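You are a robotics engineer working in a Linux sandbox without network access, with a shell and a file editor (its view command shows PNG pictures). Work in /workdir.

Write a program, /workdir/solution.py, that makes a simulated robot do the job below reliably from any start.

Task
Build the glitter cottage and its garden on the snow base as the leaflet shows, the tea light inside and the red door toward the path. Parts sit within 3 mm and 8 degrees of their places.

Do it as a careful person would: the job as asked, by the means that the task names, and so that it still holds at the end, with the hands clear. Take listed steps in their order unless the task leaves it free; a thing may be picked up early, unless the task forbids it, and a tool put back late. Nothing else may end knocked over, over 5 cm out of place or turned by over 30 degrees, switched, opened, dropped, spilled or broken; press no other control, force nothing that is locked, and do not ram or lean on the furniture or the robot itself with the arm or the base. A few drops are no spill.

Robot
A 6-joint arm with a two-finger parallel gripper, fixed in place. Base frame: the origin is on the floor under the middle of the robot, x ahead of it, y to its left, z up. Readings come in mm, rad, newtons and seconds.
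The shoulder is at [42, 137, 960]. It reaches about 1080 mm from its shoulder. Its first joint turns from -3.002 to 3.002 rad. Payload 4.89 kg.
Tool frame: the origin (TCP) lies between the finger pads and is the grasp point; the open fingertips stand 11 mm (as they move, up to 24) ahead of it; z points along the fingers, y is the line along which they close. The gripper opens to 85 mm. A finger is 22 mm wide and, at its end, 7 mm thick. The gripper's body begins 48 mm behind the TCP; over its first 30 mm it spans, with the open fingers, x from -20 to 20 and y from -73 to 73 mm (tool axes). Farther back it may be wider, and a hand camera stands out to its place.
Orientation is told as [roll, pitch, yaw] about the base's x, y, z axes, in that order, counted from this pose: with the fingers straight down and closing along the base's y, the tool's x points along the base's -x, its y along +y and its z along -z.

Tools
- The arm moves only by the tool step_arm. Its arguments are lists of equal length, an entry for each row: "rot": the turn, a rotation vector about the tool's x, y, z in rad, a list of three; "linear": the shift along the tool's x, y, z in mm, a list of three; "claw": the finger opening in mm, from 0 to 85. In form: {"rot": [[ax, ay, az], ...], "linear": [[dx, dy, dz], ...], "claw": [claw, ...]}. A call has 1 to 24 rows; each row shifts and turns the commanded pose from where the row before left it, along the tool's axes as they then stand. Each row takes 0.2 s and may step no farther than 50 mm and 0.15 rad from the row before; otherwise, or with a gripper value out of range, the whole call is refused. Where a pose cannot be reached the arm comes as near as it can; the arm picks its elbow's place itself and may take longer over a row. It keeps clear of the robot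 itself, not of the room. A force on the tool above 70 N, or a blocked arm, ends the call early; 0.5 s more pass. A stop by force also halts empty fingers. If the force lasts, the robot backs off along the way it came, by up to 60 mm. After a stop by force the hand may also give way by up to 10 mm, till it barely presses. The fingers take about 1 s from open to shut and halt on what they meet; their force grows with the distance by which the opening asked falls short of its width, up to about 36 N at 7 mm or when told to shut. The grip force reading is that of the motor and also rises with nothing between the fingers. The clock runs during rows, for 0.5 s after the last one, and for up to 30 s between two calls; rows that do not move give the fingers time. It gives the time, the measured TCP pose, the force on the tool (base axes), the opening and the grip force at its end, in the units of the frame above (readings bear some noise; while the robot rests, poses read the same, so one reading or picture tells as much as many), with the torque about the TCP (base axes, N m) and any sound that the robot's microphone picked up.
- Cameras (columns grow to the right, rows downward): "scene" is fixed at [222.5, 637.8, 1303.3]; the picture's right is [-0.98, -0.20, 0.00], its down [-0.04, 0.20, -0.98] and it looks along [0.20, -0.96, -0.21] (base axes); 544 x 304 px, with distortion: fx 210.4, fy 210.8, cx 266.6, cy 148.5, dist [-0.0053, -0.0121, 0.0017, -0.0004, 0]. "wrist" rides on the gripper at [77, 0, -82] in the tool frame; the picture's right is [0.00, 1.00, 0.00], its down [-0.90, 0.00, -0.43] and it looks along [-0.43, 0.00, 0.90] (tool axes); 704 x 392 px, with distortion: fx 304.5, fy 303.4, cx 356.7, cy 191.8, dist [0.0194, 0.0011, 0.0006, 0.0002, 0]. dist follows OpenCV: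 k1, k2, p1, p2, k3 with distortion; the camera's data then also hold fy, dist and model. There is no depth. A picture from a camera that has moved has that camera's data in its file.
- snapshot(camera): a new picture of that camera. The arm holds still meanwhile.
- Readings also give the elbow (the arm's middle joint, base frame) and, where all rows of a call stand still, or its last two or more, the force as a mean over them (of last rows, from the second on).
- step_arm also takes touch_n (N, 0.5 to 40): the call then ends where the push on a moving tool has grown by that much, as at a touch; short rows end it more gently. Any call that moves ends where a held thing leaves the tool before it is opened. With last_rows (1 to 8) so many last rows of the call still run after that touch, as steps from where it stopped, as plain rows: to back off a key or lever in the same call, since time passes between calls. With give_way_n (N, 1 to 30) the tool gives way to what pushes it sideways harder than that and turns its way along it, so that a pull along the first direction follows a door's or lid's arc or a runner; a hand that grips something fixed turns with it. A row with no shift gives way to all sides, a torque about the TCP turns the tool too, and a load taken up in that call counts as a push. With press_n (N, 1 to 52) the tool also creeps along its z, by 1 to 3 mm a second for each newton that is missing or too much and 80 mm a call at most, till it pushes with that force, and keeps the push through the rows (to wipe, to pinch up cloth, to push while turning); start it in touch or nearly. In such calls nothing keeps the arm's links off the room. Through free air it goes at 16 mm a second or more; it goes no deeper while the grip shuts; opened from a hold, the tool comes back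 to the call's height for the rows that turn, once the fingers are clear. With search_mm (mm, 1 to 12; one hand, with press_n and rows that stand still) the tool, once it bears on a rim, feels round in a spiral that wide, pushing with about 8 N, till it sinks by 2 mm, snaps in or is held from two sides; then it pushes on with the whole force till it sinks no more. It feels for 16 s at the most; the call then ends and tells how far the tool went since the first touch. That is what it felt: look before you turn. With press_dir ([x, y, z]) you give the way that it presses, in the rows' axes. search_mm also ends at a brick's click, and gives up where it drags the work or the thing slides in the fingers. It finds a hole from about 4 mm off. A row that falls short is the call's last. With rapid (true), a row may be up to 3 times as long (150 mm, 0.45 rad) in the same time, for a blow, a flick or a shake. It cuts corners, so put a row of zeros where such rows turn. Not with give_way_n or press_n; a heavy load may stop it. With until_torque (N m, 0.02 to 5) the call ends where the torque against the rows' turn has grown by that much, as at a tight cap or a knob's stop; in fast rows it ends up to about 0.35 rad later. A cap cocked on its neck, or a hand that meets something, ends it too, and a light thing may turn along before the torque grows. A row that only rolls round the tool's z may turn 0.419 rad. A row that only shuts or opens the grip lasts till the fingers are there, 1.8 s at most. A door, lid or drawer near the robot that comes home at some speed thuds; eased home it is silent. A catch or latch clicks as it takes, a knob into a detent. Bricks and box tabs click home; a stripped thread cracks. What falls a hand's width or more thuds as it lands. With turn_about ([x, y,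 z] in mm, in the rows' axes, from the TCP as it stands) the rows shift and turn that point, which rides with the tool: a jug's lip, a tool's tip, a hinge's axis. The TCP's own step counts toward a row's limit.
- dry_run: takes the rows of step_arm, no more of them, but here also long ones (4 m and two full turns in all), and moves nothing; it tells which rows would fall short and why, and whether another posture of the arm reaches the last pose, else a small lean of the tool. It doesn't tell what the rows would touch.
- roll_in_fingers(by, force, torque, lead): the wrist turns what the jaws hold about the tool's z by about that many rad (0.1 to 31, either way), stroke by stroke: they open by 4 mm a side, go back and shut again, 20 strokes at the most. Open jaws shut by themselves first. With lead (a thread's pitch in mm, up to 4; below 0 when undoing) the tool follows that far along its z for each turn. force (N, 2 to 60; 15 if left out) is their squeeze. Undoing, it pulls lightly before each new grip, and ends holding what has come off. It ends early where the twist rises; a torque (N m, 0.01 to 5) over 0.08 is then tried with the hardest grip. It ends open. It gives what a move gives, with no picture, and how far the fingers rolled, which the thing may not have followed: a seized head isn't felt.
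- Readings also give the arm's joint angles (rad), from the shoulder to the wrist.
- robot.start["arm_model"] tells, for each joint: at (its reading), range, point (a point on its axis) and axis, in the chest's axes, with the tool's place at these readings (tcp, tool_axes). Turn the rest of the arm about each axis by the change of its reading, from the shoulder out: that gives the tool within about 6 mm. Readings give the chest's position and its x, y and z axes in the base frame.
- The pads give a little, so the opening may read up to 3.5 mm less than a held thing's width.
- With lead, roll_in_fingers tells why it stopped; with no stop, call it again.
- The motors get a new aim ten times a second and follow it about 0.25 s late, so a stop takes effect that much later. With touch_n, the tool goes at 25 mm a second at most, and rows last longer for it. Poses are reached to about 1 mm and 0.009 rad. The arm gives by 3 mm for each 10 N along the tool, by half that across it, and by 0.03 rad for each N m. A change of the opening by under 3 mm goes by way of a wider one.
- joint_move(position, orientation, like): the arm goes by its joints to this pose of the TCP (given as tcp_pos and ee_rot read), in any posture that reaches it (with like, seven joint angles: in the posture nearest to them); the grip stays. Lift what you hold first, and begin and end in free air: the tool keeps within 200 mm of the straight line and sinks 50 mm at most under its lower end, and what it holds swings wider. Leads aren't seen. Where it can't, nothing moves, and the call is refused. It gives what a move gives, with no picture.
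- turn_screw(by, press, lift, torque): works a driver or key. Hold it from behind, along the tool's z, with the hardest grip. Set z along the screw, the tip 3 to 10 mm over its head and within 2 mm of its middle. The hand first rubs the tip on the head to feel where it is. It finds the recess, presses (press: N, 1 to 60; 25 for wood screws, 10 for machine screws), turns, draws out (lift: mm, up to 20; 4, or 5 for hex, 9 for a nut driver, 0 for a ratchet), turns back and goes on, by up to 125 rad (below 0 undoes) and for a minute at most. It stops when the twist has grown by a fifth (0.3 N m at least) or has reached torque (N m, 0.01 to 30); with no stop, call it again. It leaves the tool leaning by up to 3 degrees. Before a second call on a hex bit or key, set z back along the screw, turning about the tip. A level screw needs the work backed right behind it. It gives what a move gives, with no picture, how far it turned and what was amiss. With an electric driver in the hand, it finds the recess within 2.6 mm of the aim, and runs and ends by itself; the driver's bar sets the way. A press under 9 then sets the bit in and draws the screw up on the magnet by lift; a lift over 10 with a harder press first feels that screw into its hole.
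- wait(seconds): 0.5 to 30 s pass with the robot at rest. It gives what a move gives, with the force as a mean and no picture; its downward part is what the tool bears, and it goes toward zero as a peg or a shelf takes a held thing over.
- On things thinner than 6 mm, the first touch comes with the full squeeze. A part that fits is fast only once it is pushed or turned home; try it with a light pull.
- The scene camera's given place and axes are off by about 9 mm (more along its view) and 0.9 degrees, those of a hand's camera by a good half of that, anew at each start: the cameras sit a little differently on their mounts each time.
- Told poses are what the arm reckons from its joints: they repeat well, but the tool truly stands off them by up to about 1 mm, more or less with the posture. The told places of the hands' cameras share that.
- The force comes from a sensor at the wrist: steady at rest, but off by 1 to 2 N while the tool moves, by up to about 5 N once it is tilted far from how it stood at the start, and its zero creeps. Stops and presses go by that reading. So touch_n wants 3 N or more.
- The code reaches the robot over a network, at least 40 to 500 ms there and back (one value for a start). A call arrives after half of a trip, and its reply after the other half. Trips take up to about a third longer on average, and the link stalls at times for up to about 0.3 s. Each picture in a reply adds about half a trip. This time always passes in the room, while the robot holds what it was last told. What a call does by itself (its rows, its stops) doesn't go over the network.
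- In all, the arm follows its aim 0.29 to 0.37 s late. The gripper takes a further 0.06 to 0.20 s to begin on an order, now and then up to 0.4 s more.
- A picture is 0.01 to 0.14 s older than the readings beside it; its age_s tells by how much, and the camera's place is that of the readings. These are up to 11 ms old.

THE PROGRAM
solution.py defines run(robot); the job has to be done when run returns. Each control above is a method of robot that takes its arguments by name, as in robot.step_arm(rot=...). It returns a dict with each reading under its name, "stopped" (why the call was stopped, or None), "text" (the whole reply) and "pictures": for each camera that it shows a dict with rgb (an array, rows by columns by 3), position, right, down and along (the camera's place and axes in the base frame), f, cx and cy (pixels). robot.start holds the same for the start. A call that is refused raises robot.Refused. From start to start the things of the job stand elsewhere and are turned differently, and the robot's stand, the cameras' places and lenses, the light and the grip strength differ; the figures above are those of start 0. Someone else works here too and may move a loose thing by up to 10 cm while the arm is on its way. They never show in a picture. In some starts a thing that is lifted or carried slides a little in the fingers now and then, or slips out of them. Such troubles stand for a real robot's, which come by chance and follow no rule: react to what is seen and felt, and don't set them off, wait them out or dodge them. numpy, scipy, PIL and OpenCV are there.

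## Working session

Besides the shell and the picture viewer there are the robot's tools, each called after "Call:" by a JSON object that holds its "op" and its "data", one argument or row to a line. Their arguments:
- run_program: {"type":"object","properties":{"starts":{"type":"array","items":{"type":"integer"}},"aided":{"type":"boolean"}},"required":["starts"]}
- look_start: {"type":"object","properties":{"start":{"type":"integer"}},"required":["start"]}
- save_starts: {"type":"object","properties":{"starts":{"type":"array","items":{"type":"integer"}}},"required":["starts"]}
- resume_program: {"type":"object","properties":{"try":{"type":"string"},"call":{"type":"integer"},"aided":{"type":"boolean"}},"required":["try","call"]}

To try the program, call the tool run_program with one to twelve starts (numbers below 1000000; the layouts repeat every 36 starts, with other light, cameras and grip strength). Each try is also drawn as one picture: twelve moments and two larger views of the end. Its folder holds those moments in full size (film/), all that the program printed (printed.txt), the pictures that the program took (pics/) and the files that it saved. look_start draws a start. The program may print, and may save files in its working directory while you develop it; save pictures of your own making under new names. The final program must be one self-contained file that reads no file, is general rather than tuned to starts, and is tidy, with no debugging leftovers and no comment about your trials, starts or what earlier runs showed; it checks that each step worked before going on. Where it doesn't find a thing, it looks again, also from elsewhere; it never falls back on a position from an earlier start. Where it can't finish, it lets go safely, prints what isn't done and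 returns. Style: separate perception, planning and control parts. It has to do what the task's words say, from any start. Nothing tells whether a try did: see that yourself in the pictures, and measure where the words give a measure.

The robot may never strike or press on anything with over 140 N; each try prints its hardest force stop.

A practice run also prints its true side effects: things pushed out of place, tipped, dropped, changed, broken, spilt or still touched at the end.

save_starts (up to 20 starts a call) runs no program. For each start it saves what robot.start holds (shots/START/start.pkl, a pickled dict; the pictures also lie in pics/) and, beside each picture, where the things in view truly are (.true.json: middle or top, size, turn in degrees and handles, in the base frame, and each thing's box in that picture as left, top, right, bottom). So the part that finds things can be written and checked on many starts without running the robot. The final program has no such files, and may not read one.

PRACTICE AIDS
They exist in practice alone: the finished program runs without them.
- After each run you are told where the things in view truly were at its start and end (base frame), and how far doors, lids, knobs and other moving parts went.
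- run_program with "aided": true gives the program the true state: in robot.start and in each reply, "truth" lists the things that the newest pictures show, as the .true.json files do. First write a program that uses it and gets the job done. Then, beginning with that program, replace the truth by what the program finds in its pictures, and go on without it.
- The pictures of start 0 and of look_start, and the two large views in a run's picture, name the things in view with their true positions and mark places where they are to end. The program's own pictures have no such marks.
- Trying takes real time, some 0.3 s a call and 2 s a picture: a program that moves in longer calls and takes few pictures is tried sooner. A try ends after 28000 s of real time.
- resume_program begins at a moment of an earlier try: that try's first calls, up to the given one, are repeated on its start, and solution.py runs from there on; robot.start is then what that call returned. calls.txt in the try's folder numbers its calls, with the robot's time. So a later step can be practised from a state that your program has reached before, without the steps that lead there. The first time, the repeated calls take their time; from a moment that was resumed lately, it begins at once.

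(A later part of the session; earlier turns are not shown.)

```bash
cd /workdir && cat src/70_arm.py src/75_cell.py src/80_job.py
```

```text
# =============================================================================
# Control
# =============================================================================

class Arm:
    """Moves the arm through lists of poses, and takes pictures."""

    def __init__(self, robot):
        self.robot = robot
        self.reply = robot.start
        self.aim = self.pose
        self.claw = WIDE_OPEN
        picture = robot.start["pictures"]["wrist"]
        self.mount = inverse(self.pose) @ told_camera(picture)
        self.view = View(picture, self.pose, self.mount, self.opening)

    @property
    def pose(self):
        return told_pose(self.reply)

    @property
    def opening(self):
        return self.reply["opening"]

    @property
    def force(self):
        return np.array(self.reply.get("mean force", self.reply["contact_force"]))

    @property
    def holding(self):
        return self.reply["finger_force"] > 4 and self.opening > max(self.claw, 0.7) + 0.5

    @property
    def touched(self):
        """Whether the last move ended at a light touch."""
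        return "as much as was asked" in (self.reply["stopped"] or "")

    def follow(self, poses, rest=1, **options):
        """Goes through the poses and rests. Tells why it was stopped, or None."""
        poses = list(poses) + [poses[-1] if len(poses) else self.aim] * rest
        for first in range(0, len(poses), 24):
            batch = poses[first:first + 24]
            rows = np.array([as_six(inverse(a) @ b) for a, b in zip([self.aim] + batch, batch)])
            self.reply = self.robot.step_arm(rot=rows[:, 3:].tolist(), linear=rows[:, :3].tolist(),
                                             claw=[self.claw] * len(batch), **options)
            distance, angle = gap_between(batch[-1], self.pose)
            astray = distance > 10 or angle > 0.06
            self.aim = self.pose if self.reply["stopped"] or astray else batch[-1]
            if self.reply["stopped"] or astray:
                return self.reply["stopped"] or "the arm fell short"
        return None

    def shift(self, shift, step=20.0, **options):
        return self.follow(line_of_poses(self.aim, shifted(self.aim, shift), step), **options)

    def correct(self, goal, step=20.0, **options):
        """Goes straight to a goal, allowing for how far the arm now stands off its aim."""
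        aim = frame(self.aim[:3, 3] + goal[:3, 3] - self.pose[:3, 3], goal[:3, :3] @ self.pose[:3, :3].T @ self.aim[:3, :3])
        return self.follow(line_of_poses(self.aim, aim, step), **options)

    def settle(self, point, goal, tolerance):
        """Brings a point of the tool over a goal, more finely than the arm's smallest step.

        A correction of less than a millimetre is ignored by the arm, but after a small detour along
        one axis it lands anew on that axis. tolerance is a matrix that maps errors (x, y) to a size of 1.
        Gives the number of moves that it took.
        """
        bias = np.zeros((2, 2))
        for attempt in range(24):
            error = (apply(self.pose, point) - goal)[:2]
            if norm(tolerance @ error) < 1 + attempt / 20:
                break
            radial = unit(self.pose[:2, 3])
            axes = np.array([radial, [-radial[1], radial[0]]])
            parts = axes @ error
            axis = np.argmax(norm(axes @ tolerance.T) * abs(parts))
            bias[axis] += 1
            way = np.r_[axes[axis], 0]
            end = shifted(self.aim, -way * parts[axis] / (1 if abs(parts[axis]) > 0.8 else 1 + bias[axis, 0] / 2))
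            detour = shifted(end, way * (3 + 0.37 * (attempt % 5)))
            if self.follow([detour, detour, end], rest=1):
                break
        note("   settled", attempt, error)  #DBG
        return attempt

    def grip(self, claw):
        self.claw = float(np.clip(claw, 0, WIDE_OPEN))
        self.follow([], rest=3)

    def picture(self):
        picture = self.robot.snapshot(camera="wrist")["pictures"]["wrist"]
        self.view = View(picture, self.pose, self.mount, self.opening, self.view)
        return self.view


class Cell:
    """The arm, the scene and the grasp: moves and looks that keep the three in step."""

    def __init__(self, robot):
        self.start = robot.start
        self.arm = Arm(robot)
        self.scene = Scene()
        self.motion = Motion(Kinematics(robot.start), self.scene)
        self.grasp = None
        self.surveys = 0

    @property
    def held(self):
        return self.grasp.part if self.grasp else None

    @property
    def load(self):
        return (self.held, self.grasp.pose) if self.grasp else None

    def expect(self, stop=None, touch_is_fine=False):
        """Raises Trouble if a move was stopped or the held part has left the hand."""
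        part = self.held
        if part and ("left the tool" in (stop or "") or not self.arm.holding):
            part.pose, self.grasp = None, None
            raise Surprise(f"the {part.name} slipped out of the fingers")
        if part:
            part.pose = self.arm.pose @ self.grasp.pose
        if stop and not (touch_is_fine and self.arm.touched):
            raise Surprise(stop)

    def go(self, poses, **options):
        self.arm.aim = self.arm.pose
        self.expect(self.arm.follow(poses, **options))

    def travel(self, goal):
        self.go(self.motion.route(self.arm.pose, goal, max(self.arm.claw, self.arm.opening), self.load))

    def look(self):
        self.expect()
        return self.arm.picture()

    def find_table(self):
        """Rises, and looks from higher up till the table, the base and the leaflet are found."""
        arm, scene, kinematics = self.arm, self.scene, self.motion.kinematics
        ground = green_ground([arm.view, View(self.start["pictures"]["scene"])], USUAL_TABLE_HEIGHT)
        bearing = np.arctan2(*np.median(ground, axis=0)[::-1]) if len(ground) else 0.0
        wrist = np.r_[arm.pose[:2, 3], kinematics.origin[2] + 520]
        views = []
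        for yaw in (bearing, bearing + 0.7, bearing - 0.7):
            rotation = hand_rotation(yaw, 0.25)
            self.go(kinematics.sweep(arm.pose, frame(wrist + kinematics.tool_length * rotation[:, 2], rotation)))
            views.append(self.look())
            if len(green_ground(views, USUAL_TABLE_HEIGHT)) > 6000:
                break
        else:
            raise Trouble("the table is not in sight")
        for side in (0.15, -0.15, 0.4, -0.4):
            scene.table = table = Table.around(green_ground(views, USUAL_TABLE_HEIGHT), USUAL_TABLE_HEIGHT)
            pose = self.motion.overlook(table.point(-1.15, side, 560), table.point(0.15, side), arm.mount)
            self.go(kinematics.sweep(arm.pose, pose))
            views.append(self.look())
            for rise in (0, -30, 30, -60, 60) if side != 0.15 else ():
                height = USUAL_TABLE_HEIGHT + rise
                scene.table = Table.around(green_ground(views, height), height)
                search = Search(views[-2:], scene.table)
                if scene.find_base(search, 12):
                    search.explain([scene.base])
                    if scene.find_leaflet(search):
                        return views
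        raise Trouble("the snow base and the leaflet are not in sight")

    def calibrate(self, far_views):
        """Looks at the base from several sides to learn how the camera sits on the hand."""
        scene = self.scene
        poses = self.motion.viewpoints(scene.base.pose[:3, 3], (210, 270), (0.15, 0.5, 0.8), self.arm.mount, headroom=125)
        if len(poses) < 5:
            raise Trouble("no room to look at the snow base")
        distances = norm((poses @ self.arm.mount)[:, :3, 3] - scene.base.pose[:3, 3])
        chosen, novelty = [], np.full(len(poses), 1.0)
        for _ in range(5):
            chosen.append(poses[np.argmax(novelty / distances ** 2)])
            novelty = np.minimum(novelty if len(chosen) > 1 else np.inf, norm(norm(poses[:, :3, :3] - chosen[-1][:3, :3])))
        views = []
        for index in np.argsort(self.motion.kinematics.solve(chosen)[0][:, 5]):
            self.travel(chosen[index])
            views.append(self.look())
        support = calibrate(scene.base, views, [scene.base_in(view) for view in views])
        note("calibrated", support, self.arm.mount[:3, 3], scene.base.pose[:3, 3])  #DBG
        height = scene.base.pose[2, 3] - BASE_HEIGHT
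        scene.table = Table.around(green_ground(far_views, height), height)
        if support < 0.8:
            raise Trouble("the pictures of the snow base do not agree")

    def survey(self):
        """Looks over the whole table, each time from somewhere else, and finds everything on it."""
        table, views = self.scene.table, []
        drift = (0.0, 0.3, -0.25)[self.surveys % 3]
        self.surveys += 1
        for eye, target in (((-1.1, 0.55, 420), (-0.1, 0.5)), ((-0.6, 0.05, 440), (0.05, 0.0)),
                            ((-1.0, -0.35, 400), (-0.1, -0.5)), ((-0.4, -0.45, 380), (0.25, -0.6))):
            depth = max(eye[0] + drift, -0.7 if self.grasp else -2)
            eye = table.point(depth, eye[1] * (1 - abs(drift)), eye[2] + 100 * abs(drift))
            self.travel(self.motion.overlook(eye, table.point(*target), self.arm.mount))
            views.append(self.look())
            if self.grasp:
                views[-1].load = [apply(self.grasp.pose, piece.corners) for piece in self.held.solid.pieces]
        if not self.scene.find_all(views, self.held):
            raise Trouble("the base, the rack or the leaflet is not in sight")

    def find_nose(self, snowman):
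        """Looks at the snowman from one side after another till its nose shows."""
        views = []
        poses = self.motion.viewpoints(snowman.centre, (150, 200), (0.6, 0.85), self.arm.mount, headroom=80)
        sights = unit((poses @ self.arm.mount)[:, :2, 2])
        novelty = np.ones(len(poses))
        for _ in range(min(4, len(poses))):
            best = np.argmax(novelty - 0.2 * abs(poses[:, 2, 1]) - norm(poses[:, :3, 3] - snowman.centre) / 400)
            novelty = np.minimum(novelty, norm(sights - sights[best]) / 2)
            self.travel(poses[best])
            views.append(self.look())
            if not self.scene.refit(snowman, views):
                raise Surprise("the snowman is not where it was")
            snowman.nose_seen = self.scene.find_nose(snowman, views) > 0.8
            if snowman.nose_seen:
                return


# =============================================================================
# The job
# =============================================================================

class Job:
    """Fills the seats in the leaflet's order; after any trouble it looks at everything again and plans anew."""

    MOST_TROUBLES = 6       # over one seat
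    MOST_MOVES = 14

    def __init__(self, robot):
        self.cell = Cell(robot)
        self.scene = self.cell.scene
        self.planner = Planner(self.cell.motion)
        self.handling = Handling(self.cell)
        self.homes = {}
        self.stale = True

    def is_filled(self, seat):
        return any(part.seat is seat for part in self.scene.parts)

    def slide(self, slide):
        """Slides the base or the rack, or else first takes away one of the parts in its way."""
        self.homes.setdefault(slide.thing, slide.thing.pose)
        if not slide.blockers:
            note("  plan slide", slide.thing.name, off(slide.thing.pose, slide.goal))  #DBG
            return self.handling.slide(slide)
        transfer = self.planner.errand(slide.blockers[0]).aside([slide.thing.at(slide.goal)])
        if not transfer:
            raise Trouble(f"the {slide.blockers[0].name} is in the way of the {slide.thing.name}")
        self.transfer(transfer)

    def transfer(self, transfer):
        note("  plan", transfer.part.name, transfer.cost, np.degrees(np.arccos(min(1, -transfer.grip.pose[2, 2]))), transfer.grip.width,  #DBG
             "seat" if transfer.place.seat else transfer.goal[:3, 3])  #DBG
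        self.handling.transfer(transfer)

    def home(self, thing):
        return self.homes.get(thing, thing.pose)

    def rack_return(self):
        """The slide that puts the rack back, if it was moved and is no longer needed nearer."""
        rack, home = self.scene.rack, self.home(self.scene.rack)
        distance, angle = gap_between(rack.pose, home)
        if (distance > 8 or angle > 0.06) and self.planner.plates_in_reach(home, 8):
            return self.planner.slide_to(rack, home)
        return None

    def advance(self, seat):
        """Makes one move toward filling a seat."""
        cell, planner = self.cell, self.planner
        if cell.grasp:
            errand, grasp = planner.errand(cell.held), cell.grasp
            ready = grasp.grip.precise and grasp.firm and not grasp.jammed and not cell.held.faceless
            transfer = ready and cell.held.kind is seat.kind and errand.held(grasp.actual, seat) or errand.held(grasp.actual)
            if not transfer:
                raise Trouble(f"there is no place to put the {cell.held.name} down")
            return self.transfer(transfer)
        slide = self.rack_return() if self.scene.riders(self.scene.base) else planner.base_slide(self.home(self.scene.base))
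        if slide:
            return self.slide(slide)
        parts = [part for part in self.scene.parts if part.kind is seat.kind and not part.seat and part.pose is not None]
        if not parts:
            raise Trouble(f"the {seat.kind.name} is not in sight")
        for part in parts:
            if part.faceless and part.standing:
                cell.find_nose(part)
        transfer = planner.direct(parts, seat)
        slide = not transfer and seat.kind.flat and planner.rack_slide(self.home(self.scene.rack))
        if slide:
            return self.slide(slide)
        transfer = transfer or planner.staged(parts, seat) or planner.unblocking(parts, seat)
        if not transfer:
            raise Trouble(f"the arm finds no way to bring the {seat.kind.name} to its place")
        self.transfer(transfer)

    def persist(self, step):
        """Repeats a step till it tells that it is done, with a new survey after each trouble. Gives what is amiss."""
        troubles = []
        for _ in range(self.MOST_MOVES):
            try:
                if self.stale:
                    self.cell.survey()
                    self.stale = False
                if step():
                    return None
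            except Trouble as trouble:
                note("TROUBLE", trouble)  #DBG
                troubles.append(str(trouble))
                self.stale |= isinstance(trouble, Surprise) or not self.cell.grasp
                if len(troubles) == self.MOST_TROUBLES:
                    break
        return troubles[-1] if troubles else "too many moves"

    def run(self):
        self.cell.calibrate(self.cell.find_table())
        amiss = {}
        for seat in LEAFLET_ORDER:
            note("==", seat.kind.name, self.cell.arm.reply["clock"])  #DBG
            amiss[seat] = self.persist(lambda: self.is_filled(seat) or self.advance(seat))
        note("== end", self.cell.arm.reply["clock"])  #DBG
        self.cell.survey()
        for seat, reason in amiss.items():
            if reason:
                print(f"Not done: the {seat.kind.name} is not in its place ({reason}).")


def run(robot):
    Job(robot).run()
```

```bash
cd /workdir && cat src/78_hands.py dev/wrap.py dev/st.py dev/brief.py dev/calls.py dev/pics.py dev/ed.py
```

```text
class Handling:
    """Picks parts up, puts them down, and slides the base and the rack; each checked by sight and by feel."""

    # Where to aim, beside the place that the pictures give, when a part has met the rim of its seat.
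    SLOT_AIMS = ((0, 0), (0, 0), (0, 0.4), (0, -0.4), (0.6, 0), (-0.6, 0), (0, 0.8), (0, -0.8))
    GROOVE_AIMS = tuple((0, across) for across in (0, 0.6, -0.6, 1.2, -1.2, 1.8, -1.8, 2.4, -2.4))
    HOLE_AIMS = ((0, 0), (0, 0)) + tuple(0.6 * heading(angle)[:2] for angle in turns(6)[[0, 3, 1, 4, 2, 5]])
    HOVER = 4.5

    def __init__(self, cell):
        self.cell, self.arm, self.scene = cell, cell.arm, cell.scene
        self.doubted = False

    def confirm(self, thing, views, reach=6.0):
        if not self.scene.refit(thing, views, reach):
            raise Surprise(f"the {thing.name} is not where it was")

    def confirm_surroundings(self, view):
        """Something unexpected in view is worth a new survey, but not twice in a row."""
        self.doubted = not self.doubted and self.scene.changed(view)
        if self.doubted:
            raise Surprise("something on the table has moved")

    def confirm_held(self, view, clean):
        cell = self.cell
        if cell.grasp.measure(view, self.scene.things(cell.held), clean) < 0.25 and not cell.grasp.jammed:
            cell.grasp.jammed = True
            raise Trouble(f"the {cell.held.name} does not sit in the hand as it should")
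        cell.expect()

    def reach_down(self, hand, grip, rise):
        """From above a pose of the hand, lines the open fingers up and goes down to it by feel."""
        arm, way = self.arm, way_up(hand)
        middle, closing = apply(inverse(grip.pose), grip.middle), unit(hand[:2, 1])
        self.cell.expect(arm.correct(shifted(hand, way * rise)))
        rise = (arm.pose - hand)[2, 3] / way[2]
        arm.settle(middle, apply(hand, middle) + way * rise,
                   np.array([np.array([-closing[1], closing[0]]) / (0.7 if grip.edgewise else 1.2), closing / 0.4]))
        fingers = [(fingers_shape(round(arm.claw)), np.eye(4))]
        gap = self.cell.motion.room(hand, fingers, [self.scene.base, self.scene.rack])[0] / Motion.FLAT_GAIN
        if gap > 4 or not 0 < grip.width or self.scene.table.wall_room(hand[:3, 3]) < 45:
            return self.cell.expect(arm.shift(-way * rise, 8, touch_n=6))
        self.cell.expect(arm.shift(-way * (rise - 3), 8, touch_n=6))
        arm.shift(-way * (3 + gap + 2), 0.6, touch_n=3)
        touched = arm.touched
        note("  floor", gap, (arm.pose - hand)[2, 3], touched, arm.force)  #DBG
        self.cell.expect(arm.shift(way * (gap if touched else gap + 2), 3, rest=2))

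    def withdraw(self, rise):
        """Goes up and clear, as far as the arm gets."""
        self.arm.aim = self.arm.pose
        self.arm.shift(way_up(self.arm.pose) * rise, 8)

    def pick(self, part, grip):
        cell, arm, holder = self.cell, self.arm, part.holder
        rise = overhead(part.solid, part.rest, grip)
        arm.claw = grip.ajar
        cell.travel(shifted(part.rest @ grip.pose, rise * way_up(part.rest @ grip.pose)))
        views = [cell.look()]
        for thing in filter(None, (holder, part)):
            self.confirm(thing, views)
        self.confirm_surroundings(views[0])
        if part.groove is not None:
            arm.claw = max(grip.ajar, 2 * abs(apply(inverse(part.rest), part.corners)[:, 1]).max() + 8)
        try:
            self.reach_down(part.rest @ grip.pose, grip, rise)
            views.append(cell.look())
            self.confirm(part, views, 2)
            arm.grip(grip.squeeze)
            note("  gripped", arm.opening, arm.reply["finger_force"], arm.force, off(part.rest @ grip.pose, arm.pose))  #DBG
            if not arm.holding or abs(arm.opening - grip.width) > 4:
                raise Trouble(f"the fingers did not close on the {part.name}")
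        except Trouble:
            part.failed_grips.append(grip)
            arm.grip(max(grip.ajar, arm.opening))
            self.withdraw(rise)
            raise
        cell.grasp, part.holder, part.seat = Grasp(part, grip, arm.pose), None, None
        self.confirm_held(cell.look(), clean=True)
        cell.expect(arm.shift(UP * 22, 5))
        view = cell.look()
        seen = cell.grasp.measure(view, self.scene.things(part), clean=True) > 0.25
        if not (seen and cell.grasp.firm) or holder and not self.scene.refit(holder, [view], 3):
            arm.shift(UP * -22, 2, touch_n=5)
            self.let_go(grip.ajar, rise + 22)
            raise Surprise(f"the {part.name} did not come up as it should")
        part.failed_grips.clear()

    def let_go(self, opening, rise):
        self.cell.grasp = None
        self.arm.grip(opening)
        self.withdraw(rise)

    def put(self, place, goal):
        """Takes the held part to a goal, which is given in the frame of the place's holder if it has one."""
        cell, arm, grasp, part, holder = self.cell, self.arm, self.cell.grasp, self.cell.held, place.holder

        def target():
            return holder.pose @ goal if holder else goal

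        cell.travel(raised(target(), place.depth + 30) @ inverse(grasp.pose))
        view = cell.look()
        if holder:
            self.confirm(holder, [view])
        self.confirm_held(view, clean=True)
        self.confirm_surroundings(view)
        opening = max(grasp.grip.ajar - 4, min(grasp.grip.width + 8, WIDE_OPEN))
        hand = target() @ inverse(grasp.pose)
        if place.seat and not grasp.firm or not cell.motion.passable([hand], cell.motion.bodies(opening), self.scene.things(part), 0):
            raise Trouble(f"the {part.name} has slid too far in the fingers")
        try:
            if holder:
                self.insert(place, target)
            else:
                cell.expect(arm.correct(raised(hand, 22), 10))
                self.lower(27, 3)
        except Trouble:
            self.withdraw(place.depth + 30)
            raise
        part.pose, part.holder, part.seat = (place.after.pose if place.after else target()), holder, place.seat
        self.let_go(opening, max(place.depth + 30, overhead(part.solid, target(), grasp.grip)))
        view = cell.look()
        if holder:
            self.confirm(holder, [view], 3)
        self.confirm(part, [view], 4 if holder else 8)
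        note("  seated", off(target(), part.pose))  #DBG

    def lower(self, distance, force):
        """Lowers the held part by this distance, or till it bears on something; tells whether it does."""
        self.cell.expect(self.arm.shift(UP * -distance, 1.2, touch_n=force, rest=3), touch_is_fine=True)
        return self.arm.touched

    def line_up(self, place, target, aim):
        """Brings the held part just over its guides, by the pictures of both."""
        cell, arm, grasp, kind = self.cell, self.arm, self.cell.grasp, self.cell.held.kind
        for reach in (2, 1.5):
            view = cell.look()
            self.confirm(place.holder, [view], reach)
            self.confirm_held(view, clean=False)
            axes = (place.holder.pose @ place.seat.pose if place.seat else place.holder.pose)[:2, :2].T
            hand = raised(target(), place.depth + self.HOVER) @ inverse(grasp.pose)
            distance, angle = gap_between(hand, arm.pose)
            if angle > 0.012 or distance > 2.5:
                cell.expect(arm.correct(hand, 10))
            heights = apply(target(), kind.solid.corners)[:, 2]
            foot = kind.solid.corners[heights < heights.min() + 0.5].mean(0)
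            tolerance = (1, 0.2) if not place.seat else (0.3, 0.1) if kind.flat else (0.5, 0.5) if kind is ROOF else (0.18, 0.18)
            if not arm.settle(apply(grasp.pose, foot), apply(target(), foot) + np.r_[aim @ axes, 0],
                              axes / np.array(tolerance)[:, None]):
                break
        cell.expect()

    def insert(self, place, target):
        """Lowers the held part into its guides; where it meets their rim, it lifts and aims again."""
        cell, arm, grasp = self.cell, self.arm, self.cell.grasp

        def height():
            return (arm.pose @ grasp.pose - target())[2, 3]

        def hover(beside=0 * UP):
            return shifted(target(), beside + UP * (place.depth + self.HOVER)) @ inverse(grasp.pose)

        if not place.seat:
            cell.expect(arm.correct(raised(hover(5.5 * place.holder.pose[:3, 1]), 22), 10))
            if self.lower(22 + self.HOVER + 5, 2.5):
                note("  rail", height() - place.depth)  #DBG
                grasp.shift_by(arm.pose[2, :3] * (place.depth - height() - 0.5))
            cell.expect(arm.shift(UP * (place.depth + self.HOVER - height()), 2))
        cell.expect(arm.correct(hover(), 5, touch_n=5), touch_is_fine=True)
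        aims = self.GROOVE_AIMS if not place.seat else self.SLOT_AIMS if cell.held.kind.flat else self.HOLE_AIMS
        for aim in np.array(() if arm.touched else aims):
            self.line_up(place, target, aim)
            cell.expect(arm.follow([], rest=2))
            free = arm.force
            if place.depth:
                self.lower(height() - place.depth + 2.5, 12 if place.seat else 3)
            note("  entry", aim, height(), arm.force - free)  #DBG
            if (arm.force - free)[2] < 2.5:
                self.lower(height() + 2, 6 if place.seat else 3)
                note("  down", height(), arm.force - free)  #DBG
                if height() < np.clip(place.depth - 3, 2.5, 7):
                    return
            note("  JAM")  #DBG
            cell.expect(arm.shift(UP * (max(place.depth - height(), 0) + self.HOVER + 0.5), 2))
        grasp.jammed = True
        raise Trouble(f"the {cell.held.name} does not go into its place")

    def transfer(self, transfer):
        place = transfer.place
        goal = inverse(place.holder.pose) @ transfer.goal if place.holder else transfer.goal
        if not self.cell.grasp:
            self.pick(transfer.part, transfer.grip)
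        self.put(place, goal)

    def slide(self, slide):
        cell, arm, thing, grip = self.cell, self.arm, slide.thing, slide.grip
        arm.claw = grip.ajar
        cell.travel(raised(thing.pose @ grip.pose, 50))
        view = cell.look()
        self.confirm(thing, [view])
        self.confirm_surroundings(view)
        try:
            self.reach_down(thing.pose @ grip.pose, grip, 50)
            arm.grip(grip.squeeze)
            note("  slide grip", arm.opening, arm.reply["finger_force"], arm.force)  #DBG
            hold = inverse(thing.pose) @ arm.aim
            cell.expect(arm.follow([pose @ hold for pose in line_of_poses(thing.pose, slide.goal, 4, 0.025)], touch_n=15))
            note("  slid", arm.opening, arm.reply["finger_force"], arm.force)  #DBG
            self.scene.move(thing, slide.goal)
        finally:
            self.let_go(grip.ajar, 50)
        self.confirm(thing, [cell.look()], 8)


import pickle as _pk, time as _time, traceback as _tb
np.set_printoptions(precision=2, suppress=True, linewidth=200)
_LOG = []; _NOTES = []
def note(*a):
    _NOTES.append(f"[{len(_LOG)}] " + " ".join("%.2f" % x if isinstance(x, (float, np.floating)) else str(x) for x in a))
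    if a[0] == "TROUBLE" and sum("TROUBLE" in n for n in _NOTES) >= _MOST: raise KeyboardInterrupt("too many troubles")
    if _ECHO: print(_NOTES[-1])
_ECHO = False; _MOST = 5
def off(a, b):
    s = as_six(inverse(a) @ b)
    return "(%.2f %.2f %.2f | %.0f %.0f %.0f)" % (*s[:3], *(1000 * s[3:]))
def _strip(r):
    r = dict(r); r["pictures"] = {k: {a: b for a, b in p.items() if a != "rgb"} for k, p in (r.get("pictures") or {}).items()}
    return r
class _Rec:
    def __init__(s, r): s._r = r; s.start = r.start; s.Refused = r.Refused
    def __getattr__(s, n):
        def f(**k):
            r = getattr(s._r, n)(**k); _LOG.append((n, k, _strip(r)))
            if r.get("stopped") or r.get("sound"): note("   !!", r.get("stopped"), r.get("sound"))
            return r
        return f
_STATES = {}
def _state(c):
    sc = c.scene; big = [sc.base, sc.rack, sc.leaflet]; g = c.grasp; t = sc.table
    return dict(mount=c.arm.mount.copy(), hand=c.arm.pose, opening=c.arm.opening, grey=c.arm.view.grey, gain=c.arm.view.gain,
                table=t and (t.pose, t.half, t.walled_side, t.wall_gaps), poses=[x.pose for x in big + sc.parts],
                holders=[big.index(p.holder) if p.holder else None for p in sc.parts],
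                seats=[LEAFLET_ORDER.index(p.seat) if p.seat else None for p in sc.parts],
                grasp=g and dict(part=sc.parts.index(g.part), grip=dict(vars(g.grip)), pose=g.pose, anchor=g.anchor), by=[f.name for f in _tb.extract_stack()[-6:-2]])
_look = Cell.look
def _look_noted(c):
    v = _look(c); _STATES[len(_LOG)] = _state(c); return v
Cell.look = _look_noted
_run = run
def run(robot):
    try: _run(_Rec(robot))
    except BaseException:
        note(_tb.format_exc()); print(_tb.format_exc()[-90:])
    finally:
        _pk.dump((_strip(robot.start), _LOG), open("log.pkl", "wb")); _pk.dump(_STATES, open("states.pkl", "wb")); open("notes.txt", "w").write("\n".join(_NOTES) + "\n")
        print("cpu", round(_time.process_time()))
"""rebuilds the scene, view and grasp at a logged picture"""
from common import *
from replay import Replay
load("0","1","2","3","4","5","6")
ECHO=False
def note(*a):
    if ECHO: print(*["%.2f"%x if isinstance(x,(float,np.floating)) else x for x in a])
def off(a,b):
    s=as_six(inverse(a)@b); return "(%.2f %.2f %.2f | %.0f %.0f %.0f)"%(*s[:3],*(1000*s[3:]))
class Log:
    def __init__(s,run): s.R=Replay(run); s.S=pickle.load(open(s.R.dir+'/states.pkl','rb')); s.run=run
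    def truth(s,i):
        T=s.R.log[i-1][2].get('truth') or []; return T['things'] if isinstance(T,dict) else T
    def view(s,i):
        d=s.S[i]; b=type('B',(),dict(grey=d['grey'],gain=d['gain'])); return View(s.R.picture(i-1),d['hand'],d['mount'],d['opening'],b)
    def scene(s,i):
        d=s.S[i]; sc=Scene(); sc.table=d['table'] and Table(*d['table']); big=[sc.base,sc.rack,sc.leaflet]
        for t,p in zip(big+sc.parts,d['poses']): t.pose=p
        for p,h,k in zip(sc.parts,d['holders'],d['seats']): p.holder=None if h is None else big[h]; p.seat=None if k is None else LEAFLET_ORDER[k]
        return sc
    def held(s,i,sc):
        d=s.S[i]['grasp']; return d and (sc.parts[d['part']],Grip(**d['grip']),d['pose'])
def bgr(v): return np.clip((v.light*v.gain*.17)**(1/2.2)*255,0,255).astype('u1')[:,:,::-1].copy()
def show(ims,n=2): cv2.imwrite('/workdir/view/a.png',sheet(ims,n))
import sys,re,glob
for d in sorted(glob.glob('/workdir/runs/'+sys.argv[1]+'*'),key=lambda d:int(d.split('start')[-1])):
    print('#####',d.split('/')[-1]); line=''
    try: L=open(d+'/notes.txt').read().split('\n')
    except Exception as e: print(e); continue
    for l in L:
        m=re.match(r'\[(\d+)\]\s+(.*)',l)
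        if not m: continue
        i,t=m.groups(); w=t.split()
        if w[0]=='==': line+=f' |{i} '+(''.join(x[0] for x in w[1:-1]).upper() if len(w)>3 else w[1][:2])+(' t'+w[-1] if w[1]=='end' else '')
        elif w[0]=='calibrated': line+=' cal '+w[1]
        elif w[0]=='plan' and w[1]=='slide': line+=' <slide '+' '.join(w[2:])+'>'
        elif w[0]=='plan':
            k=[j for j,x in enumerate(w) if re.match(r'[\d.]+$|inf',x)][0]
            line+=('' if w[-1]=='seat' else f' <stage {w[k-1]}>')+(f' p{float(w[k+1]):.0f}' if float(w[k+1])>1 else '')
        elif w[0]=='floor': line+=' fl'+w[1]+'/'+w[2]
        elif w[0]=='JAM': line+=f' JAM@{i}'
        elif w[0]=='SLID': line+=f' SLID@{i}'
        elif w[0]=='TROUBLE': line+=f' TROUBLE@{i}({" ".join(w[1:])[:70]})'
        elif w[0]=='odd' and float(w[1])>40: line+=f' odd@{i}:{float(w[1]):.0f}'
        elif w[0]=='!!' and 'as much as' not in t: line+=f' !!@{i} '+t[3:60]+'..'+t[-25:]
        elif w[0]=='Traceback': line+=' TRACE@'+i
        elif w[0]=='DROP': line+=' DROP@'+i
        elif w[0]=='refit' and float(w[-2])<0.5: line+=f' refit?@{i}:'+w[-2]
    print(line)
import sys,pickle,glob,numpy as np
np.set_printoptions(precision=1,suppress=True,linewidth=200)
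d=sorted(glob.glob('/workdir/runs/'+sys.argv[1]+'*'),key=len)[0]; st,log=pickle.load(open(d+'/log.pkl','rb'))
for i in range(int(sys.argv[2])-1,min(len(log),int(sys.argv[3]))):
    n,k,r=log[i]
    if n=='snapshot': print(i+1,'pic'); continue
    print(i+1,len(k.get('claw',[])),'t',r['clock'],np.array(r['tcp_pos']),np.degrees(r['ee_rot']),'F',np.array(r.get('mean force',r['contact_force'])),'op',r['opening'],r['finger_force'],(r['stopped'] or '')[:50], [l for l in r['text'].split('\n') if 'sound' in l.lower() or 'heard' in l.lower()])
"""python pics.py RUN n n n ... -> view/a.png of these snapshots"""
import sys; from replay import *
from common import sheet
R=Replay(sys.argv[1]); ims=[]
for n in sys.argv[2:]:
    im=R.picture(int(n)-1)['rgb'][:,:,::-1].copy(); cv2.putText(im,n,(5,20),0,.7,(0,0,255),2); ims.append(im)
cv2.imwrite('/workdir/view/a.png',sheet(ims,2))
def edit(f,*pairs):
    f='/workdir/src/'+f; s=open(f).read()
    for a,b in zip(pairs[::2],pairs[1::2]):
        assert a in s,a
        s=s.replace(a,b)
    open(f,'w').write(s)
def between(f,a,b,new):
    f='/workdir/src/'+f; s=open(f).read(); i=s.index(a); j=s.index(b,i) if b else len(s)
    open(f,'w').write(s[:i]+new+s[j:])
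```

```bash
cd /workdir && sed -n '/plan slide/,$p' runs/018_start8/notes.txt | head -24 | cut -c1-260; timeout 60 python dev/calls.py 018_start8 24 40; sed -n '/plan slide/,$p' runs/018_start16/notes.txt | head -34 | cut -c1-200
```

```text
[27]   plan slide snow base (21.42 -12.89 0.04 | -0 0 0)
[30]   refit snow base (-0.68 -0.40 -0.65 | 0 -1 -1) 0.98 507.88
[30]   odd 0.00
[31]    settled 0 [-0.03 -0.36]
[33]   slide grip 32.70 0.10 [-0.48 -0.47  1.55]
[34]   slid 33.40 0.00 [ 0.6 -0.1  2.5]
[36]    !! stopped in row 3: the held thing left the tool; the commanded pose is now the measured one None
[37]   refit snow base (-1.25 -0.05 0.20 | -1 -1 13) 0.13 426.00
[37] TROUBLE the snow base is not where it was
[46] base [0.99, 0.99, 1.0, 1.0] [897.67  59.94 763.78]
[46] leaflet [1062.55   25.76  751.51] (np.float64(0.6514942160991257), np.float64(101261.12812286688))
[46] rack [898.37 293.49] 0.78 5.01
[46] rack [887.5 295. ] 0.56 0.00
[46] rack [891.77 294.66] 0.52 2.27
[46]   loose roof [1014.79 -273.  ] 0.80 0.67 9604.29
[46]   loose tea light [ 883.57 -269.36] 0.96 0.60 1602.71
[46]   loose snowman [ 893.71 -150.2 ] 0.77 0.49 1412.94
[46]   loose cream tree [ 809.88 -206.56] 0.79 0.65 1045.47
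[46]   loose green tree [ 840.39 -141.17] 0.89 0.60 1148.28
[46]   loose green tree [869.67 -88.45] 0.93 0.58 1153.26
[46]   loose lantern [ 945.28 -173.46] 0.95 0.31 745.05
[46]   plan slide snow base (27.24 -14.86 0.36 | 3 1 5)
[48]   refit snow base (-0.23 -0.21 -0.15 | 4 1 -0) 0.98 506.21
[48]   odd 0.00
24 10 t 50.8 [ 825.4 -131.7 1078.4] [ -0.1  -5.4 -13.4] F [-0.6 -0.3 -0.6] op 85.1 0.0  []
25 pic
26 8 t 53.2 [ 907.6 -158.5 1057.5] [ -0.2  -8.1 -15.2] F [-0.3 -0.1  0.4] op 85.1 0.1  []
27 pic
28 24 t 72.1 [898.2  33.8 835.2] [   0.2    0.2 -111.7] F [-0.9 -0.2  0.6] op 0.0 21.0  []
29 1 t 73.1 [898.3  33.8 835.3] [   0.3    0.3 -111.7] F [-1.2 -0.3  0.6] op 0.0 21.0  []
30 pic
31 2 t 74.5 [896.4  33.6 834.4] [  -0.1    0.  -111.7] F [-1.1 -0.3  0.3] op 0.0 20.8  []
32 8 t 77.4 [896.5  33.7 784.9] [  -0.2    0.  -111.7] F [-0.3 -0.3  0.1] op 0.0 21.3  []
33 3 t 79.3 [896.8  33.6 787.1] [   0.2   -0.3 -111.7] F [-0.5 -0.5  1.6] op 32.7 0.1  []
34 8 t 81.7 [873.5  42.8 786.3] [   0.1   -0.3 -111.3] F [ 0.6 -0.1  2.5] op 33.4 0.0  []
35 3 t 83.6 [872.5  43.  787.7] [   0.1   -0.2 -111.3] F [-1.3  0.2  4.9] op 0.0 19.1  []
36 8 t 84.7 [871.8  43.4 792.3] [   0.    -0.3 -111.3] F [-0.3 -0.4 -0.4] op 0.0 23.8 stopped in row 3: the held thing left the tool; th []
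37 pic
38 24 t 90.4 [ 848.9  140.2 1069.3] [ -0.1  -0.5 -15.4] F [-0.5 -0.5  0.2] op 0.0 23.2  []
39 8 t 92.8 [ 842.2  168.5 1118.8] [-0.1 -0.5 12.9] F [-0.7 -0.3  0.3] op 0.0 23.8  []
40 pic
[29]   plan slide snow base (-12.65 -21.56 0.00 | 0 0 122)
[31]   refit snow base (-0.01 -0.30 0.24 | -3 -0 -1) 1.00 443.34
[31]   odd 0.00
[32]    settled 0 [-0.46 -0.13]
[34]   slide grip 33.10 0.00 [-0.1  -0.66  2.77]
[35]   slid 33.10 0.20 [ 3.5 -0.5  4.9]
[37]    !! stopped in row 3: the held thing left the tool; the commanded pose is now the measured one None
[38]   refit snow base (0.21 -0.28 0.32 | 0 -1 21) 0.12 353.72
[38] TROUBLE the snow base is not where it was
[46] base [1.0, 1.0, 1.0, 1.0] [938.01  30.02 763.52]
[46] leaflet [1061.76   -9.17  751.65] (np.float64(0.673721380377771), np.float64(85052.20377383521))
[46] rack [907.77 237.05] 0.63 0.00
[46] rack [918.23 236.75] 0.75 4.90
[46] rack [911.77 236.72] 0.54 1.35
[46]   loose roof [1035.3  -307.07] 0.78 0.68 8628.79
[46]   loose tea light [ 863.3 -281.5] 0.90 0.63 1745.82
[46]   loose snowman [ 930.02 -155.1 ] 0.72 0.35 1428.85
[46]   loose snowman [1005.75 -254.27] 0.14 0.23 1008.70
[46]   loose snowman [ 961.99 -399.06] 0.05 -0.24 998.51
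[46]   loose snowman [ 908.08 -397.03] 0.04 -0.27 1036.02
[46]   loose cream tree [ 835.28 -126.84] 0.67 0.63 948.79
[46]   loose cream tree [ 740.16 -299.12] 0.14 0.43 748.26
[46]   loose cream tree [ 740.16 -285.4 ] 0.17 0.45 635.27
[46]   loose cream tree [1003.39 -253.39] 0.12 -0.25 891.85
[46]   loose green tree [ 799.3  -319.71] 0.84 0.57 976.60
[46]   loose green tree [789.13 -28.41] 0.89 0.54 681.94
[46]   loose lantern [ 868.59 -181.76] 0.94 0.33 718.82
[46]   plan slide snow base (-8.46 -9.46 -0.37 | -2 -2 70)
[48]   refit snow base (0.02 -0.14 -0.22 | -6 -1 -1) 0.99 447.29
[48]   odd 0.00
[50]    settled 1 [ 0.14 -0.34]
[52]   slide grip 33.90 0.00 [ 0.62 -0.02 -0.73]
[53]   slid 33.90 0.10 [ 1.3 -0.6  0.2]
[56]   refit snow base (0.97 1.08 0.23 | -3 0 -22) 1.00 443.38
```

```bash
cd /workdir && cat dev/common.py dev/replay.py dev/sim.py dev/scn.py; ls runs | tail -20; ls shots | head -50 | tr '\n' ' '
```

```text
import pickle,sys,glob,json,time,os
def load(*names):
    g=sys._getframe(1).f_globals
    for f in sorted(glob.glob('/workdir/src/*.py')):
        if not names or any(os.path.basename(f).startswith(n) for n in names): exec(compile(open(f).read(),f,'exec'),g)
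import numpy as np,cv2
np.set_printoptions(precision=2,suppress=True,linewidth=170)
def sheet(ims,n=3):
    ims=list(ims)
    while len(ims)%n: ims=ims+[ims[0]*0]
    return np.vstack([np.hstack(ims[i:i+n]) for i in range(0,len(ims),n)])
def things(s):
    T={}
    for cam in ['scene','wrist']:
        for t in json.load(open(f'/workdir/shots/{s}/pics/000_{cam}.true.json'))['things']:
            T[(t['name'],tuple(t['centre']))]=t
    return list(T.values())
def truth_things(g,T):
    """list of (name, solid, pose) from truth"""
    out=[]
    for t in T:
        n=t['name']; x,y,z=t['centre']; yaw=np.radians(t['yaw']); f=t['foot_top_z'][0]
        S=g.setdefault('_S',{}) 
        if not S: S.update({'snow base':g['base_shape'](),'door gable':g['gable_shape'](g['block']((-11,11),(-3.5,-1.4),(10,50),'red',False)),'window gable':g['gable_shape'](g['window'](11,40)),'side wall':g['wall_shape'](),'picket fence':g['fence_shape'](),'snowy roof':g['roof_shape'](),'battery tea light':g['light_shape'](),'green brush tree':g['tree_shape']('fir'),'cream brush tree':g['tree_shape']('straw'),'toy snowman':g['snowman_shape'](),'toy lantern post':g['lantern_shape'](),'slotted drying rack':g['rack_shape']()})
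        if n in S: out.append((n,S[n],g['upright'](x,y,764 if n=='snow base' else f,yaw)))
    return out
def render(g,v,TT,step=2):
    ys,xs=np.mgrid[0:v.size[1]:step,0:v.size[0]:step]; r=v.rays(np.c_[xs.ravel(),ys.ravel()].astype(float))
    d=np.full(len(r),np.inf); lab=np.full(len(r),'',dtype='U24')
    for n,s,p in TT:
        ip=g['inverse'](p); dd,k=s.cast(g['apply'](ip,v.eye),r@p[:3,:3]); m=dd<d; d[m]=dd[m]; lab[m]=np.char.add(s.colours[k[m]],'/'+n.split()[-1])
    return lab.reshape(xs.shape),d.reshape(xs.shape)
def tthings(g,T):
    out=[g['Thing'](n,s,p) for n,s,p in truth_things(g,T)]
    for t in T:
        if 'leaflet' in t['name']:
            y=np.radians(t['yaw']+90); out.append(g['Thing']('leaflet',g['leaflet_shape'](),g['upright'](*(np.array(t['centre'])-96.5*g['heading'](y))[:2],750,y)))
    return out
def overlay(g,v,items,k=2,crop=None,reach=1.0,size=None):
    """items: list of (thing, others)"""
    im=np.clip((v.light*v.gain*.17)**(1/2.2)*255,0,255).astype('u1')[:,:,::-1]; im=cv2.resize(im,None,fx=k,fy=k,interpolation=cv2.INTER_CUBIC)
    for t,o in items:
        e=g['trace'](v,t,[x for x in o if x is not t],reach); m=e.misfit(t.pose); p=v.project(g['apply'](t.pose,e.points))
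        for q,f,r in zip(p,e.found,m):
            c=(0,0,255) if not f else (0,255,0) if abs(r)<.5 else (0,255,255)
            cv2.circle(im,tuple(np.round(((q+.5)*k-.5)*4).astype(int)),max(2,k),c,-1,cv2.LINE_AA,2)
    if crop is not None:
        c=((v.project(crop)+.5)*k).astype(int); w,h=size or (352,352); im=cv2.copyMakeBorder(im,h,h,w,w,0); c=np.clip(c,-w//2+1,v.size*k+w//2-1); im=im[c[1]+h//2:c[1]+h//2+h,c[0]+w//2:c[0]+w//2+w]
    return im
"""python dev/replay.py RUN [stop]  -- replays a logged run with the present src. As a module: play(run, stop) -> globals with CELL"""
import sys,pickle,glob,os,numpy as np,cv2
sys.path.insert(0,'/workdir/dev')
class End(BaseException): pass
class Replay:
    class Refused(Exception): pass
    def __init__(s,run,stop=None,log=None):
        s.dir=sorted(glob.glob('/workdir/runs/'+run+'*'),key=len)[0]; s.start,s.log=pickle.load(open(s.dir+'/log.pkl','rb')); s.i=0; s.stop=stop or len(s.log)
        s.files=sorted(glob.glob(s.dir+'/pics/*_wrist.png'),key=lambda f:int(os.path.basename(f).split('_')[0]))[1:]; s.snap=[i for i,c in enumerate(s.log) if c[0]=='snapshot']
        for c,p in s.start['pictures'].items(): p['rgb']=cv2.imread(f'{s.dir}/pics/000_{c}.png')[:,:,::-1]
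    def picture(s,i):
        p=dict(s.log[i][2]['pictures']['wrist']); p['rgb']=cv2.imread(s.files[s.snap.index(i)])[:,:,::-1]; return p
    def __getattr__(s,n):
        def f(**k):
            if s.i>=s.stop: raise End
            m,kk,r=s.log[s.i]
            if m!=n: print('diverged at',s.i,m,n); raise End
            r=dict(r)
            if n=='snapshot': r['pictures']={'wrist':s.picture(s.i)}
            s.i+=1; return r
        return f
def play(run,stop=None,echo=True,hook=None,loose=False):
    g={'__name__':'sol'}; sys.modules['sol']=type(sys)('sol'); g=sys.modules['sol'].__dict__
    for f in sorted(glob.glob('/workdir/src/*.py'))+['/workdir/dev/wrap.py']: exec(compile(open(f).read(),f,'exec'),g)
    g['_ECHO']=echo; R=Replay(run,stop); init=g['Cell'].__init__
    def new(s,r): g['CELL']=s; init(s,r)
    g['Cell'].__init__=new; g['R']=R; g['VIEWS']={}
    pic=g['Arm'].picture
    def newpic(s):
        v=pic(s); g['VIEW']=v; return v
    g['Arm'].picture=newpic
    if loose:
        def follow(s,poses,rest=1,**k):
            while R.i<len(R.log) and R.log[R.i][0]!='snapshot': s.reply=R.log[R.i][2]; R.i+=1
            s.aim=s.pose
        g['Arm'].follow=follow; g['Arm'].settle=lambda s,*a,**k: follow(s,[])
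    if hook: hook(g)
    try: g['_run'](g['_Rec'](R))
    except End: pass
    return g
if __name__=='__main__': play(sys.argv[1],int(sys.argv[2]) if len(sys.argv)>2 else None)
"""plans the whole job on the stored scenes, without the robot"""
from scn import *
def pitch(g): return int(round(np.degrees(np.arctan2(-g.pose[2,0],-g.pose[2,2]))))
def job(s,routes=True):
    sc,P=setup(s); M=P.motion; out=[]; t0=time.time(); hand=[M.overlook(sc.table.point(-.4,-.45,380),sc.table.point(.25,-.6),SC[s]['mount'])]
    def go(goal,op,held=None):
        if routes:
            try: M.route(hand[0],goal,op,held)
            except Trouble: out.append('NOROUTE')
        hand[0]=goal
    def slide(sl):
        for b in sl.blockers:
            t=P.errand(b).aside([sl.thing.at(sl.goal)]); out.append(f'<clear {b.name} {bool(t)}>')
            if t: do(t)
        d=as_six(inverse(sl.thing.pose)@sl.goal); out.append(f"[{sl.thing.name} {norm(d[:3]):.0f}mm {np.degrees(d[5]):.0f}d]")
        go(raised(sl.thing.pose@sl.grip.pose,50),sl.grip.ajar); sc.move(sl.thing,sl.goal); hand[0]=raised(sl.goal@sl.grip.pose,50)
    def do(t):
        p=t.part; go(raised(p.rest@t.grip.pose,overhead(p.solid,p.rest,t.grip)),t.grip.ajar); hand[0]=raised(p.rest@t.grip.pose,22)
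        go(raised(t.goal@t.grip.pose,t.place.depth+30),t.grip.width,(p,inverse(t.grip.pose)))
        p.pose=t.place.after.pose if t.place.after else t.goal; p.holder=t.place.holder; p.seat=t.place.seat
    sl=P.base_slide(sc.base.pose); home=sc.rack.pose
    if sl: slide(sl)
    elif not P.seats_in_reach(sc.base.pose,10): out.append('BASEFAR')
    for seat in LEAFLET_ORDER:
        nm=''.join(w[0] for w in seat.kind.name.split()).upper() if ' ' in seat.kind.name else seat.kind.name[:2]
        for _ in range(5):
            parts=[p for p in sc.parts if p.kind is seat.kind and not p.seat]
            t=P.direct(parts,seat)
            if t: out.append(f"{nm}{pitch(t.grip) or ''}"+(f"({t.cost:.1f})" if t.cost>3 else '')); do(t); break
            sl=seat.kind.flat and P.rack_slide(home)
            if sl: slide(sl); continue
            t=P.staged(parts,seat)
            if t: out.append(f"<stage{pitch(t.grip)}{'T' if t.place.after else ''} {t.cost:.1f}>"); do(t); continue
            t=P.unblocking(parts,seat)
            if t: out.append(f"<ASIDE {t.part.name}>"); do(t); continue
            out.append('FAIL-'+nm); break
        else: out.append('LOOP-'+nm)
        if gap_between(home,sc.rack.pose)[0]+100*gap_between(home,sc.rack.pose)[1]>5 and P.plates_in_reach(home,8):
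            sl=P.slide_to(sc.rack,home)
            if sl: slide(sl); out[-1]='[back]'
    if gap_between(home,sc.rack.pose)[0]>5: out.append('RACKLEFT')
    print(s,f'{time.time()-t0:.0f}s',' '.join(out),flush=True); return sc
if __name__=='__main__':
    for s in sys.argv[1:]: job(int(s))
from common import *
load("0","1","2","3","4","5","6")
def note(*a): pass
SC=pickle.load(open('/workdir/dev/scenes.pkl','rb'))
def setup(s):
    d=SC[s]; sc=Scene(); sc.table=Table(*d['table'])
    for t,p in zip([sc.base,sc.rack,sc.leaflet]+sc.parts,d['poses']): t.pose=p.copy()
    for p in sc.parts:
        p.nose_seen=True
        if p.kind.flat: p.holder=sc.rack
    sc.table.learn_walls(sc.rack,sc.things(sc.leaflet))
    return sc,Planner(Motion(Kinematics(d["start"]),sc))
COL={'white':(250,250,250),'wood':(80,140,190),'paper':(200,225,235),'blue':(190,130,60),'pink':(170,130,230),'red':(30,30,170),'fir':(40,90,20),'straw':(150,200,220),'black':(0,0,0),'socket':(120,150,170),'hand':(90,90,90)}
def top(sc,label='',k=.55,extra=()):
    im=np.full((int(680*k),int(880*k),3),60,'u1'); T=inverse(sc.table.pose)
    def px(P): q=apply(T,P); return np.round(np.c_[440-q[:,1],290-q[:,0]]*k).astype('i4')
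    cv2.fillConvexPoly(im,px(np.array([sc.table.point(a,b) for a,b in((-1,-1),(-1,1),(1,1),(1,-1))])),(110,130,80))
    P=[(apply(t.pose,p.corners),p.colour) for t in list(sc.things())+list(extra) for p in t.solid.pieces if p.colour!='shade']
    for c,col in sorted(P,key=lambda a:a[0][:,2].max()):
        h=cv2.convexHull(px(c)); cv2.fillConvexPoly(im,h,COL.get(col,(215,215,215))); cv2.polylines(im,[h],True,tuple(int(.7*x) for x in COL.get(col,(215,215,215))))
    a=np.linspace(-2,2,200)
    for r in (922,1033): cv2.polylines(im,[px(np.c_[60+r*np.cos(a),r*np.sin(a),0*a])],False,(0,0,255))
    cv2.putText(im,str(label),(5,20),0,.6,(255,255,255),2); return im
if __name__=='__main__':
    cv2.imwrite('/workdir/view/a.png',sheet([top(setup(int(s))[0],s) for s in sys.argv[1:]],4))
016_start30
016_start31
016_start32
016_start33
016_start34
016_start35
017_start12
017_start16
017_start24
017_start3
017_start6
017_start8
018_start0
018_start12
018_start16
018_start24
018_start3
018_start35
018_start6
018_start8
0 1 10 11 12 13 14 15 16 17 18 19 2 20 21 22 23 24 25 26 27 28 29 3 30 31 32 33 34 35 4 5 6 7 8 9 
```

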